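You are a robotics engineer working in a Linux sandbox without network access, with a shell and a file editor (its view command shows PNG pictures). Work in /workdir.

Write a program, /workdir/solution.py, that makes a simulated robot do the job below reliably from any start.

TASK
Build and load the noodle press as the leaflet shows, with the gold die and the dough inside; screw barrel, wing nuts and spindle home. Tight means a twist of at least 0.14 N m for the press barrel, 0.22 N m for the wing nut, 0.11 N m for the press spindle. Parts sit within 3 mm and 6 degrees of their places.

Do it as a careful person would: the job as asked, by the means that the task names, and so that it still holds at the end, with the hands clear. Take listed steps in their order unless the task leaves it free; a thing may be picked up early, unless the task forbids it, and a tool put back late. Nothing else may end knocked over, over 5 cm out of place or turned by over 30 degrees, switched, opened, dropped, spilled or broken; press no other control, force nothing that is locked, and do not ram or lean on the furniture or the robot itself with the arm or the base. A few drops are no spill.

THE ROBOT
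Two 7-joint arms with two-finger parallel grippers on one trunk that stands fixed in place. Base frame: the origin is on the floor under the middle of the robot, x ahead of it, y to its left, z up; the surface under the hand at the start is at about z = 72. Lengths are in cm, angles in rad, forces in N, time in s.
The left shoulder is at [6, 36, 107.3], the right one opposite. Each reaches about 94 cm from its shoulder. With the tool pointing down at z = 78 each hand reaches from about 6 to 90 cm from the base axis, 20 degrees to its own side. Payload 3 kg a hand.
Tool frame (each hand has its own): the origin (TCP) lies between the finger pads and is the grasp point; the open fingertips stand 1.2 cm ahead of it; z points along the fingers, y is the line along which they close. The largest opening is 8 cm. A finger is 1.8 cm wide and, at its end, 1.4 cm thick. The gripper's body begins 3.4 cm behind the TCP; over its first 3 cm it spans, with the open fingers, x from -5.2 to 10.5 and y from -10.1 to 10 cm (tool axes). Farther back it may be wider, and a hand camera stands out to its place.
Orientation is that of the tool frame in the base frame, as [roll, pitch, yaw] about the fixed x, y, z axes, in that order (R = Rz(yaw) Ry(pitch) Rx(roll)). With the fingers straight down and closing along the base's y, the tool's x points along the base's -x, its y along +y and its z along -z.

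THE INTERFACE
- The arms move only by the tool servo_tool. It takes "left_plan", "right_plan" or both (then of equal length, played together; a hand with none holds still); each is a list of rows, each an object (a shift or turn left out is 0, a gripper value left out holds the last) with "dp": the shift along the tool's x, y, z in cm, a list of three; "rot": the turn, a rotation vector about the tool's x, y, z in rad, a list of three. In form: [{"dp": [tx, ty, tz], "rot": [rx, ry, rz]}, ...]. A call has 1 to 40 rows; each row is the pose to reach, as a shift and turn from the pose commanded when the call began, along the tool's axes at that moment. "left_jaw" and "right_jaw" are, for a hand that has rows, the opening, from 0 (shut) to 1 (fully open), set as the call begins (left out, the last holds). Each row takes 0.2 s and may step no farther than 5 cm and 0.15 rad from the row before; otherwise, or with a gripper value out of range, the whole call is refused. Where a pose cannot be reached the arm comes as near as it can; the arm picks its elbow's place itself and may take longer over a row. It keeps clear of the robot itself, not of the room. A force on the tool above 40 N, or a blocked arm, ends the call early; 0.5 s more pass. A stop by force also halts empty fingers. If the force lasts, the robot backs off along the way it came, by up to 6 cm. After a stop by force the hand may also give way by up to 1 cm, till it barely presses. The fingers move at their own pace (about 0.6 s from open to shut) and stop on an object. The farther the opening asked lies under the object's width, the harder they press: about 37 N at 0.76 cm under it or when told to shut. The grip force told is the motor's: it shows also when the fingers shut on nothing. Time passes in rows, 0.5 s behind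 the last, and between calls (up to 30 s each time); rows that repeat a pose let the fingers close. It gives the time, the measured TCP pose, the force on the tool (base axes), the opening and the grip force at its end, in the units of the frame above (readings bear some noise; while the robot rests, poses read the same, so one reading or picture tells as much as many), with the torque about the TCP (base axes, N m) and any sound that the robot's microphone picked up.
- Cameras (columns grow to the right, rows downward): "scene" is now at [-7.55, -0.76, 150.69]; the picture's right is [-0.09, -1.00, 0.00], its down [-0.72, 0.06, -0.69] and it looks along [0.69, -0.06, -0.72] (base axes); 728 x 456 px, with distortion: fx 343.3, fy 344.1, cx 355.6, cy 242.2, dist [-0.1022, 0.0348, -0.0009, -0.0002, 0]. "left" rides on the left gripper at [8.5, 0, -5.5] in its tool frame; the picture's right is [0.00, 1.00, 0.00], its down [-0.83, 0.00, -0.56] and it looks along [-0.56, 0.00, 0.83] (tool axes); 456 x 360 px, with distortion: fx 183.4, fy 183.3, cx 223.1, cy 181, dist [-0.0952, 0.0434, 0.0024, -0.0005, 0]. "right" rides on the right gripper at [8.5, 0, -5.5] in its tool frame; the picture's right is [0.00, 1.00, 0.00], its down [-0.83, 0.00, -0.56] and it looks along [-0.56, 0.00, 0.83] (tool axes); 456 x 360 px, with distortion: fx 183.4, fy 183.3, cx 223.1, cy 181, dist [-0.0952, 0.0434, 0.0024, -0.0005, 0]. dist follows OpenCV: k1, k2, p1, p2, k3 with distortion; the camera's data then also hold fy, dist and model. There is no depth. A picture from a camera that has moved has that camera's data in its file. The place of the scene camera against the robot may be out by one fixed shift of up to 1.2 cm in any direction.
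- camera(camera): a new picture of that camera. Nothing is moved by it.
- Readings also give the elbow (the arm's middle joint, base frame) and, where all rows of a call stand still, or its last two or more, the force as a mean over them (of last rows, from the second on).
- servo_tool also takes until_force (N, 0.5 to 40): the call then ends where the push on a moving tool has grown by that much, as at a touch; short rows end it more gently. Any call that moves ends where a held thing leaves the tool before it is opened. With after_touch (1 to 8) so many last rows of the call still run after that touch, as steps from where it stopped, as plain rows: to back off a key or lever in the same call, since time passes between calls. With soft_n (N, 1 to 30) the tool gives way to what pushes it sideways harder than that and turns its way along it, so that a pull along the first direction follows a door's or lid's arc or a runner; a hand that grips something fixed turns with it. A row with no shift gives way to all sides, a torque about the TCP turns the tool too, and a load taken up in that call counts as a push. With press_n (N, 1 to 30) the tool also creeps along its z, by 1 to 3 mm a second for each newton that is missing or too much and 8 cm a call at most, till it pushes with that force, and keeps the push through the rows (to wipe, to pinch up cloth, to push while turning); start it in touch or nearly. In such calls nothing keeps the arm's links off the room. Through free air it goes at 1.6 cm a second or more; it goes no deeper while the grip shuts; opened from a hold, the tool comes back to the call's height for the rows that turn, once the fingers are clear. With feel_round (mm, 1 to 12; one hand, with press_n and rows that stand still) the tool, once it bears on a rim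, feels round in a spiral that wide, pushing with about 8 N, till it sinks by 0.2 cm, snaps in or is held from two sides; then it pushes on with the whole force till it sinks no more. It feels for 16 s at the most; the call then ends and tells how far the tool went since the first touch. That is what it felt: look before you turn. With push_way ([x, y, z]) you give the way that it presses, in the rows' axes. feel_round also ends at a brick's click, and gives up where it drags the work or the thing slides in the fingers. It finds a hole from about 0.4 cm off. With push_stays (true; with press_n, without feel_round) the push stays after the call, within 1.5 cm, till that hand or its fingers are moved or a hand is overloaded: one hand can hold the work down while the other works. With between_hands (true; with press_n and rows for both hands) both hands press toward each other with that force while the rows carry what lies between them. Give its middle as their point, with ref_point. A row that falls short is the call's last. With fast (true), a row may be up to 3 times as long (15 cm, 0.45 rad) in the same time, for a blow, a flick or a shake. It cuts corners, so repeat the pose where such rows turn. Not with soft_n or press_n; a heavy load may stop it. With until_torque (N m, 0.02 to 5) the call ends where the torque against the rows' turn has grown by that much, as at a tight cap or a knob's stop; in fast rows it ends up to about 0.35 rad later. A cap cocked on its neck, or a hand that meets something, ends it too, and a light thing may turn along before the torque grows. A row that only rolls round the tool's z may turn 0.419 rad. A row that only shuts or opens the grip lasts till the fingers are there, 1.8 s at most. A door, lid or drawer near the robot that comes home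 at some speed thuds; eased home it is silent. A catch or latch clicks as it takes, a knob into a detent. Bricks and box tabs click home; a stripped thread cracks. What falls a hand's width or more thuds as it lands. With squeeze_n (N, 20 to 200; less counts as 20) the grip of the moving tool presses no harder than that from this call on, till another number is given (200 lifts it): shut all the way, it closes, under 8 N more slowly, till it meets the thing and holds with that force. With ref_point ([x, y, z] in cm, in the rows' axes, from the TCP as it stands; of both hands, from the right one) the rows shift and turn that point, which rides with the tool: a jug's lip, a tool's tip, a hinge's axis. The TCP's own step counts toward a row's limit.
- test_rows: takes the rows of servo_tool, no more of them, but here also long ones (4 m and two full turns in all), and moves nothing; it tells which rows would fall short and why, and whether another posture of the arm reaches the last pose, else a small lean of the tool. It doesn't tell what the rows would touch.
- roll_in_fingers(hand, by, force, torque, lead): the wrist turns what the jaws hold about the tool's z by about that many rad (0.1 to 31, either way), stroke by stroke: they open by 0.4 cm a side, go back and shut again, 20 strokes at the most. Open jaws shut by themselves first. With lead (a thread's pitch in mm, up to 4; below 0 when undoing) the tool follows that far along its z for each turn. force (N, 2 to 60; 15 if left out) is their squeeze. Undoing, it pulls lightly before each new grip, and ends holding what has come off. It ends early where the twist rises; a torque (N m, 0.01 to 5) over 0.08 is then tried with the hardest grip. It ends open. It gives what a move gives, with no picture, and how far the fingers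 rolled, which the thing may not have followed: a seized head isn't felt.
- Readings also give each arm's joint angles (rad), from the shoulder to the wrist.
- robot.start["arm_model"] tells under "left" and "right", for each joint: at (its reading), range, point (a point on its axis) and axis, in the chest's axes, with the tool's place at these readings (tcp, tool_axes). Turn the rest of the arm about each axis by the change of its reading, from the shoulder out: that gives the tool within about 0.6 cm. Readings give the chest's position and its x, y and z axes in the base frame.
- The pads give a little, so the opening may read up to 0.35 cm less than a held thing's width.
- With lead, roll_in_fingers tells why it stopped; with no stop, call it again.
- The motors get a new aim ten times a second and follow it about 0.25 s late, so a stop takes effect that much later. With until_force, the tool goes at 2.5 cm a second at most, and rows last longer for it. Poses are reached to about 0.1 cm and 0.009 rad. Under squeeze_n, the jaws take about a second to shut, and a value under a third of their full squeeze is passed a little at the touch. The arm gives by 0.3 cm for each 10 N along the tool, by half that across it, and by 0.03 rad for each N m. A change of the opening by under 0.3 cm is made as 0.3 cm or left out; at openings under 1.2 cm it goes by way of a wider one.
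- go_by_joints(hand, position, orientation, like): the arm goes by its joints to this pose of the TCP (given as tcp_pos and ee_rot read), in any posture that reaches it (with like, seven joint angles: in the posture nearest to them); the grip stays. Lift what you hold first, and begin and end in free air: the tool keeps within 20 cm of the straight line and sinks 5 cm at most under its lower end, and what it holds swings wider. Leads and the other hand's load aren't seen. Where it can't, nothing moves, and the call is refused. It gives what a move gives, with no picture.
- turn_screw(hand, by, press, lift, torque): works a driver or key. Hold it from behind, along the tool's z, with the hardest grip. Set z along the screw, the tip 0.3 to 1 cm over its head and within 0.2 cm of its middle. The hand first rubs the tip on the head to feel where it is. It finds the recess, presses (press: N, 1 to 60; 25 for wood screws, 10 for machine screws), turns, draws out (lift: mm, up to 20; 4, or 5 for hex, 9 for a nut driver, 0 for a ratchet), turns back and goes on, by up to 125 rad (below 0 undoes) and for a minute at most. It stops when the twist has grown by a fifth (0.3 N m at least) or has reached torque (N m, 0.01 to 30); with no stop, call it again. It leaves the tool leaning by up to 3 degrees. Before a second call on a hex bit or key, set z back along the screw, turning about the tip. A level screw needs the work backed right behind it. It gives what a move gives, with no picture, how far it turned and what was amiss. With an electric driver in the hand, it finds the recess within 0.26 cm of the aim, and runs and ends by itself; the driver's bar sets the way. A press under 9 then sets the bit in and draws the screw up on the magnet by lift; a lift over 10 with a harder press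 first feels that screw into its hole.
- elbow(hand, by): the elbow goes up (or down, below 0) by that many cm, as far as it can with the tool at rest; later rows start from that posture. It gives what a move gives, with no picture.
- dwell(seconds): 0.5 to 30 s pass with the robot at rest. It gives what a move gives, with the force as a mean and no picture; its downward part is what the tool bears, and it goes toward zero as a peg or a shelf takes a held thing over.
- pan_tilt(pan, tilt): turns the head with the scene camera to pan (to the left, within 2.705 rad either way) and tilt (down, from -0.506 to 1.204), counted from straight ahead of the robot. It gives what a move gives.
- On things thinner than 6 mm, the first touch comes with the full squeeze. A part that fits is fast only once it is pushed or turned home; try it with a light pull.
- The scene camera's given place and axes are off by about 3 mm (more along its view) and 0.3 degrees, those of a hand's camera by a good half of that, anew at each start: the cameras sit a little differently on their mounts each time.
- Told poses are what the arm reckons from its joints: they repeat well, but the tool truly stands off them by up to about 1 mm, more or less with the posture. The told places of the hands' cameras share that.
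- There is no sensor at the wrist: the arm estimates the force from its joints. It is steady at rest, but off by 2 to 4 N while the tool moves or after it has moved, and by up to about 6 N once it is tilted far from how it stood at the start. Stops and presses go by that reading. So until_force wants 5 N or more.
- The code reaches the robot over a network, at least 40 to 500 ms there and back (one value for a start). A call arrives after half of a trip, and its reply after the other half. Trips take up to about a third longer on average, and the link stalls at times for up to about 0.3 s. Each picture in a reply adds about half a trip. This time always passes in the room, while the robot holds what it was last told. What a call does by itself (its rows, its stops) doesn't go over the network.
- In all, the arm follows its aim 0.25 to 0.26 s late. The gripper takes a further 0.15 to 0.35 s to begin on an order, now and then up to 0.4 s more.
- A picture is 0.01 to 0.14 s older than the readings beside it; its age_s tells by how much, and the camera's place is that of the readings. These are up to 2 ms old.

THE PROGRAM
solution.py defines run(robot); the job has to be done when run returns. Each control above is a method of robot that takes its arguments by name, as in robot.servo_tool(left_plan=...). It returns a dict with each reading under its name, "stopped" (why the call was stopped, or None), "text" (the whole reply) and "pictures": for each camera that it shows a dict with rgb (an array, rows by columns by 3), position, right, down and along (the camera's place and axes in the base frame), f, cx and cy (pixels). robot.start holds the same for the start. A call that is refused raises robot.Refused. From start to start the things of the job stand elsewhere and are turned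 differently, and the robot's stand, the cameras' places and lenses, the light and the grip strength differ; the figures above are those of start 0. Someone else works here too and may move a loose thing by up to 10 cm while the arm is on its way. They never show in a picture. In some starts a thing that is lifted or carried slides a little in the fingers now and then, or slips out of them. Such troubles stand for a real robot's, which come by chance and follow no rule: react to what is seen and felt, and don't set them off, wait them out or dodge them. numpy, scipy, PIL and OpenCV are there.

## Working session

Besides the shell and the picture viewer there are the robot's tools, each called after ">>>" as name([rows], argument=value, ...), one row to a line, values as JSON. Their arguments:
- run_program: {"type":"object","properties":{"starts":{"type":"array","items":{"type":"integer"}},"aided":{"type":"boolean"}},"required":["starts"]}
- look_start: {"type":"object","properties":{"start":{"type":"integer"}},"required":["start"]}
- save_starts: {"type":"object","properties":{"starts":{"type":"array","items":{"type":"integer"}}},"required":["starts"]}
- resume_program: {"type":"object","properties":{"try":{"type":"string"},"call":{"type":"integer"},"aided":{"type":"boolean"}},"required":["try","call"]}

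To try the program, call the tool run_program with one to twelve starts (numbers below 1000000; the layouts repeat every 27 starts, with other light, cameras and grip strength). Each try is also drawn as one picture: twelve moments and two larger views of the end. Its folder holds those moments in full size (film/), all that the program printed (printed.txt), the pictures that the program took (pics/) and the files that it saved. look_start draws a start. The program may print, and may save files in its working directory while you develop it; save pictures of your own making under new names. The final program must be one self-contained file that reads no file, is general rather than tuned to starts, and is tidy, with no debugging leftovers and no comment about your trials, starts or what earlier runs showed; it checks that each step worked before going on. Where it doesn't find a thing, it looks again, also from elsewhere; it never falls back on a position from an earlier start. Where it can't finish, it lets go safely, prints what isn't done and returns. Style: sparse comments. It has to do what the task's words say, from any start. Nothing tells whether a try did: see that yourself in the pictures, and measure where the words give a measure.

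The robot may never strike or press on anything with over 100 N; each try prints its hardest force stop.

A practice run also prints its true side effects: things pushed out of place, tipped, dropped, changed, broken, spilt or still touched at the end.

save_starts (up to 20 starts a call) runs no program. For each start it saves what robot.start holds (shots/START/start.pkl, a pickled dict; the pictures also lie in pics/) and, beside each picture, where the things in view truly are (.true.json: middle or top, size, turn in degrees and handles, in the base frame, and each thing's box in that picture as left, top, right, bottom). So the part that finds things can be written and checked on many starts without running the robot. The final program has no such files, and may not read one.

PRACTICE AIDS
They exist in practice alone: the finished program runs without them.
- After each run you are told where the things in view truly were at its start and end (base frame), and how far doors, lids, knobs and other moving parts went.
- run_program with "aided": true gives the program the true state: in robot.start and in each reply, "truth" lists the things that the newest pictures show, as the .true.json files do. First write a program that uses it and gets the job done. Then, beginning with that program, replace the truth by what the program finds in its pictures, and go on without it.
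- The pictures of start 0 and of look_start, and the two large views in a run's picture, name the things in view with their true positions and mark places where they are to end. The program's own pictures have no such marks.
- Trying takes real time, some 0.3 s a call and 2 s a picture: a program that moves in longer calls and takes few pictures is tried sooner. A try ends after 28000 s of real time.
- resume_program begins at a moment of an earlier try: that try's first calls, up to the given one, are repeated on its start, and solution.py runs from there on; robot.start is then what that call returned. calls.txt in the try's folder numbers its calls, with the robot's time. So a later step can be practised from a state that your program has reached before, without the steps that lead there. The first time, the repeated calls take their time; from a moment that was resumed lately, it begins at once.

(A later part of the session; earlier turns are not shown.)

```bash
cd /workdir && for s in 17 16 22 9; do echo "--- $s"; grep -E 'spindle|block|> ' runs/034_start$s/log.txt | sed -n '/spindle/,$p' | grep -v ' look ' | cut -c1-150 | head -34; done
```

```text
--- 17
 162 #119 v19 both spindle 0.65 [ 85.94 -29.49  74.53] t90 ERR [ 0.04 -0.09  0.03] t90
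 162 #119 v19 move spindle 10.34 [ 85.94 -29.49  74.53] t90 right hold((0, 0, 2.35), 1.6, '') [61.47 -9.21 76.79]
 169 #122 v19 grip spindle 1.54 37.10 [ 0.01 -0.07  0.03]
 185 #131 v21 both spindle 0.57 [ 63.03 -10.86  74.72] t85 ERR [-0.07 -0.06  0.22] t90
 185 #131 v21 move spindle 3.59 [ 63.03 -10.86  74.72] t85 right hold((0, 0, 2.45), 4.2, 'tip up') [ 82.43 -34.07  79.06]
 193 #134 v21 grip spindle 4.42 36.70 [ 0.03 -0.02 -0.  ]
 199 #137 v22 held spindle 0.53 [ 82.8  -33.75  81.31] t4 ERR [-0.   -0.15  0.01] t5 115.54 [-0.06 -0.03  0.16]
 199 #137 v22 block block 0.76 [ 82.53 -33.99  72.56] t0 140.21
 208 #142 v22 lower spindle 0.21 [ 82.57 -34.08  75.96] t0 [0. 0. 0.] [-1.1, -1.3, 1.0]
 218 #148 v24 both spindle 0.61 [ 82.43 -34.1   75.9 ] t2 ERR [-0.07 -0.1   0.  ] t0
 218 #148 v24 move spindle 0.00 [ 82.43 -34.1   75.9 ] t2 right hold((0, 0, 2.35), 4.2, 'seat') False
 224 #151 v24 grip spindle 4.09 37.50 [0.03 0.02 0.04]
   > stop: stopped in row 3 (right hand): the held thing left the tool; the commanded pose is now the measured one
!! spindle_test the spindle slipped in the fingers
--- 16
 150 #97 v19 both spindle 0.53 [ 88.92 -43.28  73.93] t90 ERR [0.12 0.12 0.03] t90
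 150 #97 v19 move spindle 9.58 [ 88.92 -43.28  73.93] t90 right hold((0, 0, 0.3), 1.0, '') [ 61.96 -24.2   75.24]
 158 #100 v19 grip spindle 1.06 36.50 [-0.03 -0.04  0.01]
 177 #110 v21 both spindle 0.63 [ 61.93 -24.21  74.6 ] t84 ERR [0.03 0.09 0.1 ] t90
 177 #110 v21 move spindle 4.44 [ 61.93 -24.21  74.6 ] t84 right hold((0, 0, 2.45), 4.2, 'tip up') [ 82.4  -34.03  79.06]
 185 #113 v21 grip spindle 4.41 36.40 [-0.01  0.02  0.07]
 190 #116 v22 held spindle 0.57 [ 82.49 -33.96  81.54] t5 ERR [-0.01  0.04  0.04] t7 114.36 [ 0.02 -0.04 -0.01]
 190 #116 v22 block block 0.70 [ 82.67 -33.94  72.63] t0 128.31
 199 #121 v22 lower spindle 0.30 [ 82.66 -33.93  76.05] t0 [0. 0. 0.] [-0.7, 0.8, 6.5]
 208 #127 v24 both spindle 0.53 [ 82.52 -33.66  76.  ] t2 ERR [0.02 0.24 0.1 ] t0
 208 #127 v24 move spindle 0.00 [ 82.52 -33.66  76.  ] t2 right hold((0, 0, 2.35), 4.2, 'seat') False
 215 #130 v24 grip spindle 4.29 36.70 [ 0.02  0.05 -0.  ]
 217 #132 v25 end spindle 4.29 [ 82.49 -33.68  80.42] t0 ERR [-0.01  0.32  0.02] t0
--- 22
 140 #114 v19 both spindle 0.48 [ 88.52 -26.1   74.53] t90 ERR [0.12 0.1  0.03] t90
 140 #114 v19 move spindle 5.55 [ 88.52 -26.1   74.53] t90 right hold((0, 0, 0.3), 1.0, '') [ 62.8  -19.8   75.24]
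 147 #117 v19 grip spindle 1.09 26.30 [ 0.09 -0.01 -0.09]
 160 #126 v21 both spindle 0.63 [ 63.08 -19.78  74.53] t90 ERR [0.18 0.02 0.03] t90
 160 #126 v21 move spindle 1.55 [ 63.08 -19.78  74.53] t90 right hold((0, 0, 0.3), 1.0, '') [ 62.8  -19.8   75.24]
 167 #129 v21 grip spindle 1.05 26.30 [-0.04  0.05 -0.04]
 178 #138 v23 both spindle 0.62 [ 63.18 -19.71  74.53] t90 ERR [0.18 0.09 0.03] t90
 178 #138 v23 move spindle 1.55 [ 63.18 -19.71  74.53] t90 right hold((0, 0, 0.3), 1.0, '') [ 62.8  -19.79  75.24]
 185 #141 v23 grip spindle 1.05 25.90 [-0.03  0.02  0.03]
 196 #150 v25 both spindle 0.63 [ 63.21 -19.68  74.53] t90 ERR [0.21 0.02 0.03] t90
 196 #150 v25 move spindle 1.55 [ 63.21 -19.68  74.53] t90 right hold((0, 0, 0.3), 1.0, '') [ 62.8  -19.79  75.24]
 202 #153 v25 grip spindle 1.05 26.10 [ 0.   -0.02 -0.03]
 214 #162 v27 both spindle 0.64 [ 63.11 -19.79  74.53] t90 ERR [0.11 0.01 0.03] t90
 214 #162 v27 move spindle 1.55 [ 63.11 -19.79  74.53] t90 right hold((0, 0, 0.3), 1.0, '') [ 62.8  -19.79  75.24]
 220 #165 v27 grip spindle 1.05 26.10 [-0.05  0.01  0.01]
 231 #174 v29 both spindle 0.64 [ 63.18 -19.75  74.53] t90 ERR [0.18 0.05 0.03] t90
 231 #174 v29 move spindle 1.55 [ 63.18 -19.75  74.53] t90 right hold((0, 0, 0.3), 1.0, '') [ 62.8  -19.79  75.24]
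 238 #177 v29 grip spindle 1.05 26.00 [-0.01 -0.01 -0.05]
 249 #186 v31 both spindle 0.64 [ 63.04 -19.77  74.53] t90 ERR [0.14 0.03 0.03] t90
 249 #186 v31 move spindle 1.55 [ 63.04 -19.77  74.53] t90 right hold((0, 0, 0.3), 1.0, '') [ 62.8  -19.79  75.24]
 255 #189 v31 grip spindle 1.05 25.80 [0.04 0.07 0.  ]
 266 #198 v33 both spindle 0.62 [ 63.14 -19.76  74.53] t90 ERR [0.14 0.04 0.03] t90
 266 #198 v33 move spindle 1.55 [ 63.14 -19.76  74.53] t90 right hold((0, 0, 0.3), 1.0, '') [ 62.8  -19.79  75.24]
 273 #201 v33 grip spindle 1.05 26.10 [ 0.05 -0.09 -0.03]
!! spindle_test the spindle could not be taken the right way
--- 9
 182 #100 v19 both spindle 0.51 [ 79.84 -38.    74.07] t89 ERR [-0.06  0.2   0.17] t90
 182 #100 v19 move spindle 7.18 [ 79.84 -38.    74.07] t89 right hold((0, 0, 2.45), 4.2, 'tip up') [ 66.38 -30.01  74.94]
 191 #103 v19 grip spindle 4.37 34.50 [-0.02 -0.01  0.05]
 207 #112 v21 both spindle 0.59 [ 65.76 -27.87  74.52] t84 ERR [-0.04  0.03  0.02] t90
 207 #112 v21 move spindle 3.35 [ 65.76 -27.87  74.52] t84 right hold((0, 0, 2.45), 4.2, 'tip up') [ 82.4  -28.97  79.06]
 215 #115 v21 grip spindle 4.42 35.60 [0.04 0.04 0.06]
 221 #118 v22 held spindle 0.57 [ 82.83 -29.1   81.58] t5 ERR [ 0.33 -0.1  -0.12] t6 113.82 [-0.16 -0.02  0.27]
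 221 #118 v22 block block 0.74 [ 82.55 -29.    72.52] t0 131.86
 227 #121 v22 lower spindle 2.69 [ 82.62 -28.97  78.44] t1 [0. 0. 0.] [-1.0, 0.1, 3.6]
 235 #127 v22 lower spindle 2.67 [ 82.66 -29.04  78.42] t0 [0.14 0.   0.  ] [-0.6, 0.1, 2.9]
 244 #133 v22 lower spindle 2.71 [ 82.59 -28.91  78.46] t0 [0.07 0.12 0.  ] [0.0, 1.0, 3.2]
 252 #139 v22 lower spindle 2.71 [ 82.52 -28.89  78.46] t0 [-0.07  0.12  0.  ] [-0.1, 1.5, 2.6]
 260 #145 v22 lower spindle 2.70 [ 82.36 -28.93  78.45] t0 [-0.14  0.    0.  ] [0.0, 0.8, 3.7]
 264 #148 v22 lower spindle 2.69 [ 82.53 -29.11  78.44] t0 [-0.07 -0.12  0.  ] [-1.3, 1.9, 3.7]
 275 #154 v22 lower spindle 0.12 [ 82.69 -29.09  75.87] t0 [ 0.07 -0.12  0.  ] [1.1, -0.2, 3.8]
 285 #160 v24 both spindle 0.63 [ 82.35 -28.86  75.83] t1 ERR [-0.05  0.14 -0.07] t0
 285 #160 v24 move spindle 0.00 [ 82.35 -28.86  75.83] t1 right hold((0, 0, 2.35), 4.2, 'seat') False
 293 #163 v24 grip spindle 4.29 34.80 [-0.04  0.01  0.02]
 294 #165 v25 end spindle 4.29 [ 82.26 -28.96  80.23] t0 ERR [-0.04  0.04 -0.17] t1
```

```bash
cd /workdir && ls -la src tmp && wc -l src/*.py && cat src/10_geometry.py src/20_shapes.py
```

```text
src:
total 100
drwxr-xr-x 2 agent agent  4096 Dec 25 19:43 .
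drwxr-xr-x 8 agent agent  4096 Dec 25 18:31 ..
-rw-r--r-- 1 agent agent  2151 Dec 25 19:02 10_geometry.py
-rw-r--r-- 1 agent agent  7216 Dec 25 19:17 20_shapes.py
-rw-r--r-- 1 agent agent  2891 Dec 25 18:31 30_body.py
-rw-r--r-- 1 agent agent 17900 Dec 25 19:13 40_planning.py
-rw-r--r-- 1 agent agent  9201 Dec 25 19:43 50_view.py
-rw-r--r-- 1 agent agent  8982 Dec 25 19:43 55_find.py
-rw-r--r-- 1 agent agent  7936 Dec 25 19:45 60_hand.py
-rw-r--r-- 1 agent agent  7649 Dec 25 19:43 70_cell.py
-rw-r--r-- 1 agent agent  7145 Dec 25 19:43 75_handling.py
-rw-r--r-- 1 agent agent  6356 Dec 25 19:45 80_steps.py

tmp:
total 12180
drwxr-xr-x 2 agent agent    4096 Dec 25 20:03 .
drwxr-xr-x 8 agent agent    4096 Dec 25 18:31 ..
-rw-r--r-- 1 agent agent    5604 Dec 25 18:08 base.py
-rw-r--r-- 1 agent agent    7253 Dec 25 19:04 bundle.py
-rw-r--r-- 1 agent agent    1502 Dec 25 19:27 closetest.py
-rw-r--r-- 1 agent agent    2488 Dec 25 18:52 collect.py
-rw-r--r-- 1 agent agent    1764 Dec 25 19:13 data.py
-rw-r--r-- 1 agent agent    3469 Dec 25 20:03 dev.py
-rw-r--r-- 1 agent agent     588 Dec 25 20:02 dl.py
-rwxr-xr-x 1 agent agent      62 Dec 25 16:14 ex.sh
-rw-r--r-- 1 agent agent       0 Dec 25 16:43 ex_head.txt
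-rw-r--r-- 1 agent agent    1371 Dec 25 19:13 findtest.py
-rw-r--r-- 1 agent agent    1772 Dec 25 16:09 geo.py
-rwxr-xr-x 1 agent agent      44 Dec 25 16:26 last.sh
-rw-r--r-- 1 agent agent    2120 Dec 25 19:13 lib.py
-rw-r--r-- 1 agent agent     487 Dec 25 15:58 list.py
-rw-r--r-- 1 agent agent     641 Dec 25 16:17 m1.py
-rw-r--r-- 1 agent agent     270 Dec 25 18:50 mkcollect.sh
-rw-r--r-- 1 agent agent     167 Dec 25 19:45 mkdev.sh
-rw-r--r-- 1 agent agent     876 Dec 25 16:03 mont.py
-rw-r--r-- 1 agent agent    1122 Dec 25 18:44 p1.txt
-rw-r--r-- 1 agent agent    1053 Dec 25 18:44 p2.txt
-rw-r--r-- 1 agent agent     281 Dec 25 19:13 par.sh
-rw-r--r-- 1 agent agent    1743 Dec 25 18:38 plantest.py
-rw-r--r-- 1 agent agent    1550 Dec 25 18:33 reach.py
-rw-r--r-- 1 agent agent     878 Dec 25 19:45 resume.py
-rw-r--r-- 1 agent agent     703 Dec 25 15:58 sheet.py
-rw-r--r-- 1 agent agent 2841022 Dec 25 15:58 sheet0.png
-rw-r--r-- 1 agent agent 2791160 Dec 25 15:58 sheet1.png
-rw-r--r-- 1 agent agent 2848030 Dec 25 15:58 sheet2.png
-rw-r--r-- 1 agent agent    1111 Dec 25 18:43 shifttest.py
-rw-r--r-- 1 agent agent     930 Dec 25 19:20 t.py
-rw-r--r-- 1 agent agent    1194 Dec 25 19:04 t2.py
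-rw-r--r-- 1 agent agent    1772 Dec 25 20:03 truthcell.py
-rw-r--r-- 1 agent agent 1909395 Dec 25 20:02 v.png
-rw-r--r-- 1 agent agent 1932857 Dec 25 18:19 v1.png
-rw-r--r-- 1 agent agent    4135 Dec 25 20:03 x.py
   91 src/10_geometry.py
  148 src/20_shapes.py
   53 src/30_body.py
  328 src/40_planning.py
  171 src/50_view.py
  164 src/55_find.py
  179 src/60_hand.py
  154 src/70_cell.py
  162 src/75_handling.py
  162 src/80_steps.py
 1612 total
"""Builds and loads the noodle press. Lengths in cm, angles in rad, poses as 4 x 4 matrices in the base frame."""
import itertools
from collections import namedtuple
from functools import cached_property

import cv2
import numpy as np
from scipy.spatial.transform import Rotation

X, Y, Z = np.eye(3)
DOWN = np.diag([-1.0, 1.0, -1.0])
TABLE = 72.0


class Trouble(Exception):
    """A step did not work this time."""


# ---------------------------------------------------------------- geometry

def turn(vector):
    vector = np.asarray(vector, float)
    return Rotation.from_rotvec(vector.reshape(-1, 3)).as_matrix().reshape(vector.shape[:-1] + (3, 3))


def rotvec(R):
    return Rotation.from_matrix(R[..., :3, :3]).as_rotvec()


def pose(p=(0, 0, 0), R=np.eye(3)):
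    p, R = np.asarray(p, float), np.asarray(R, float)
    T = np.zeros(np.broadcast_shapes(p.shape[:-1], R.shape[:-2]) + (4, 4))
    T[..., :3, :3], T[..., :3, 3], T[..., 3, 3] = R, p, 1
    return T


def inv(T):
    return np.linalg.inv(T)


def carry(T, points):
    return points @ np.swapaxes(T[..., :3, :3], -1, -2) + T[..., None, :3, 3]


def shifted(T, by):
    return pose(T[..., :3, 3] + by, T[..., :3, :3])


def spin(angle):
    return pose(R=turn(np.multiply.outer(angle, Z)))


def dot(a, b):
    return np.sum(a * b, -1)


def norm(v):
    return np.linalg.norm(v, axis=-1)


def unit(v):
    return v / np.maximum(norm(v), 1e-9)[..., None]


def across(v, axis):
    return v - dot(v, axis)[..., None] * axis


def level(angle):
    return np.stack([np.cos(angle), np.sin(angle), np.zeros_like(angle, float)], -1)


def wrap(angle, period=2 * np.pi):
    return (angle + period / 2) % period - period / 2


def swing(a, b):
    """Rotation vector of the shortest turn from direction a to direction b."""
    axis = np.cross(a, b)
    axis = np.where(norm(axis)[..., None] > 1e-6, axis, np.cross(a, [0.6, 0.8, 0]))
    return unit(axis) * np.arccos(np.clip(dot(a, b), -1, 1))[..., None]


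def heading(T):
    return np.arctan2(T[..., 1, 0], T[..., 0, 0])


def tool(p, yaw, lean=(0, 0, 0)):
    return pose(p, turn(lean) @ turn(np.multiply.outer(yaw, Z)) @ DOWN)


# ---------------------------------------------------------------- shapes of the kit

class Solid:
    """A convex prism along its frame's z; a round one may taper."""

    def __init__(self, outline, z0, z1, frame=pose(), taper=1.0, is_round=False):
        outline = np.asarray(outline, float)
        low = np.c_[outline * taper, np.full(len(outline), z0)]
        high = np.c_[outline, np.full(len(outline), z1)]
        sides = unit(np.cross(np.roll(high, -1, 0) - high, high - low))
        edges = []
        for i in range(len(outline)):
            j = (i + 1) % len(outline)
            edges += [(high[i], high[j], sides[i], Z, True), (low[i], low[j], sides[i], -Z, True),
                      (low[j], high[j], sides[i], sides[j], not is_round)]
        self.edges = [(*carry(frame, np.array(e[:2])), frame[:3, :3] @ e[2], frame[:3, :3] @ e[3], e[4]) for e in edges]
        self.normals = np.vstack([sides, Z, -Z]) @ frame[:3, :3].T
        self.offsets = dot(self.normals, carry(frame, np.vstack([high, high[0], low[0]])))
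        self.corners = carry(frame, np.vstack([low, high]))
        lo, hi = high.min(0) - [0, 0, z1 - z0], high.max(0)
        self.to_local, self.half, self.is_round = inv(frame @ pose((lo + hi) / 2)), (hi - lo) / 2, is_round

    def inside(self, count):
        middle = self.corners.mean(0)
        rim = (self.corners + np.multiply.outer([0, 0.25, 0.5, 0.75], np.roll(self.corners, 1, 0) - self.corners)).reshape(-1, 3)
        return middle + 0.7 * (rim[::1 + len(rim) // count] - middle)

    def distance(self, points):
        q = np.abs(carry(self.to_local, points))
        q = np.c_[np.hypot(q[:, 0], q[:, 1]), q[:, 2]] - self.half[1:] if self.is_round else q - self.half
        return norm(np.maximum(q, 0)) + np.minimum(q.max(1), 0)

    def hides(self, points, eye, grown):
        gap = points @ self.normals.T - self.offsets - grown
        rate = (eye - points) @ self.normals.T
        t = -gap / np.where(np.abs(rate) < 1e-9, 1e-9, rate)
        return np.where(rate < -1e-9, t, 0).max(1).clip(0) < np.where(rate < -1e-9, 1, t).min(1)


def ring(r, n=24):
    return r * level(np.arange(n) * 2 * np.pi / n)[:, :2]


def disc(r, z0, z1, x=0.0, r0=None):
    return Solid(ring(r * 1.005), z0, z1, pose([x, 0, 0]), (r0 or r) / r, True)


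def slab(sx, sy, z0, z1, x=0.0, y=0.0):
    return Solid(np.array([[1, 1], [-1, 1], [-1, -1], [1, -1]]) * [sx / 2, sy / 2], z0, z1, pose([x, y, 0]))


def mouth(r, z, x=0.0, facing=1):
    """The edge of a hole in a flat face."""
    points = np.c_[ring(r * 1.015, 12) + [x, 0], np.full(12, z)]
    return [(a, b, facing * Z, facing * Z, True) for a, b in zip(points, np.roll(points, -1, 0))]


class Shape:
    def __init__(self, solids, mouths=(), spacing=0.4, tinted=1):
        self.solids = solids
        rows = []
        for a, b, n1, n2, sharp in sum([s.edges for s in solids] + list(mouths), []):
            count = max(1, round(norm(b - a) / spacing))
            for k in range(count):
                rows.append([*(a + (b - a) * (k + 0.5) / count), *unit(b - a), *n1, *n2, sharp, norm(b - a) / count])
        rows = np.array(rows)
        self.points, self.tangents, self.faces1, self.faces2 = (rows[:, i:i + 3] for i in (0, 3, 6, 9))
        self.sharp, self.lengths = rows[:, 12] > 0, rows[:, 13]
        self.corners = np.vstack([s.corners for s in solids])
        self.radius = norm(self.corners).max()
        self.core = np.vstack([solid.inside(33 // tinted) for solid in solids[:tinted]])
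        chosen, gap = [], np.full(len(rows), 9.0)
        while gap.max() > 1.0:
            chosen.append(self.points[gap.argmax()])
            gap = np.minimum(gap, norm(self.points - chosen[-1]))
        self.hull = np.array(chosen)


def wing(side):
    """Only the edges of its flat faces show: the narrow ones mirror what is around them."""
    outline = np.array([(0.7, 0.2), (1.1, 0.3), (1.9, 1.1), (1.9, 2.1), (1.2, 2.1), (0.7, 1.2)]) - [0, 1.05]
    solid = Solid(outline, -0.17, 0.17, spin(np.pi * (side < 0)) @ pose(R=turn(X * np.pi / 2)))
    solid.edges = [(a, b, face, face, True) for a, b, _, face, _ in solid.edges if abs(face[1]) > 0.9]
    return solid


def holes(r, z0, z1, xs=(0,)):
    return [mouth(r, z, x, facing) for x in xs for z, facing in ((z0, -1), (z1, 1))]


POST = 7.0
SHAPES = {
    'board': Shape([slab(63.9, 29.9, -0.6, 0)], spacing=2),
    'rails': Shape([slab(0.96, 15.9, 0, 1.2, x) for x in (-4.5, 4.5)], spacing=1),
    'block': Shape([slab(5, 5, 0, 2.75)], [mouth(0.69, 2.75)]),
    'leaflet': Shape([slab(44, 19.3, 0, 0.5, y=9.3),
                      Solid([(22, 30), (-22, 30), (-22, 0), (22, 0)], -0.3, 0.4, pose(R=turn(X * 1.1)))], spacing=3),
    'stand': Shape([slab(19.92, 10.92, 0, 1.2)]
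                   + [disc(r, z0, z1, x) for x in (-POST, POST)
                      for r, z0, z1 in ((0.93, 1.2, 6.55), (0.64, 6.55, 15.55), (0.36, 15.55, 18.25))],
                   [mouth(2.87, 1.2)], spacing=0.6),
    'cup': Shape([disc(2.76, -1.8, 1.8, r0=2.5)]),
    'bridge': Shape([slab(17.56, 5.78, -0.8, 0.15), disc(2.16, 0.15, 0.75)],
                    [mouth(1.85, 0.75), *holes(0.71, -0.8, 0.15, (-POST, POST))], spacing=0.6),
    'die': Shape([disc(1.76, -0.5, 0.42)]),
    'ribbon die': Shape([disc(1.76, -0.5, 0.42)]),
    'barrel': Shape([disc(2.65, -2.9, -1.65), disc(2.04, -1.65, 2.87)], [mouth(1.77, 2.87), mouth(2.2, -2.9, facing=-1)], tinted=2),
    'dough': Shape([disc(1.43, -1.45, 1.35)]),
    'piston': Shape([disc(1.6, -1.45, -0.5), disc(0.87, -0.5, 1.38)]),
    'yoke': Shape([slab(17.54, 2.97, -0.6, 0.55)], holes(0.46, -0.6, 0.55, (-POST, POST)) + holes(0.63, -0.6, 0.55), spacing=0.6),
    'nut': Shape([disc(0.78, -1.05, 0.06), wing(1), wing(-1)], holes(0.45, -1.05, 0.06), spacing=0.3, tinted=3),
    'spindle': Shape([Solid(ring(2.24, 6)[:, ::-1] * [-1, 1], 1.58, 3.1), disc(0.52, -3.1, 1.58)]),
    'pads': Shape([slab(1.73, 0.92, -0.47, 1.04, y=y) for y in (-4.46, 4.46)], spacing=0.2),
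    'finger': Shape([slab(1.8, 1.45, -0.5, 1.1, y=0.68),
                     Solid([(1.4, 0.1), (0.9, -0.4), (2.1, -3.5), (3.7, -3.5), (3.0, -1.5)], -0.95, 0.95, pose(R=np.array([Y, Z, X]).T))]),
}


class Thing:
    def __init__(self, kind, T):
        self.kind, self.shape, self.T = kind, SHAPES[kind], T

    @property
    def p(self):
        return self.T[:3, 3]

    @property
    def up(self):
        """The vertical in the thing's own axes."""
        return self.T[2, :3]


def clearance(balls, things):
    """The least gap between each set of balls (x, y, z, r) and the things."""
    flat = balls.reshape(-1, 4)
    gaps = np.full(len(flat), 3.0)
    for thing in things:
        corners = carry(thing.T, thing.shape.corners)
        near = np.flatnonzero(flat[:, 2] - flat[:, 3] < corners[:, 2].max() + 3)
        outside = np.maximum(corners.min(0) - flat[near, :3], flat[near, :3] - corners.max(0)).max(1)
        near = near[outside < flat[near, 3] + 3]
        if len(near):
            local = carry(inv(thing.T), flat[near, :3])
            for solid in thing.shape.solids:
                gaps[near] = np.minimum(gaps[near], solid.distance(local) - flat[near, 3])
    return gaps.reshape(balls.shape[:-1]).min(-1)
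```

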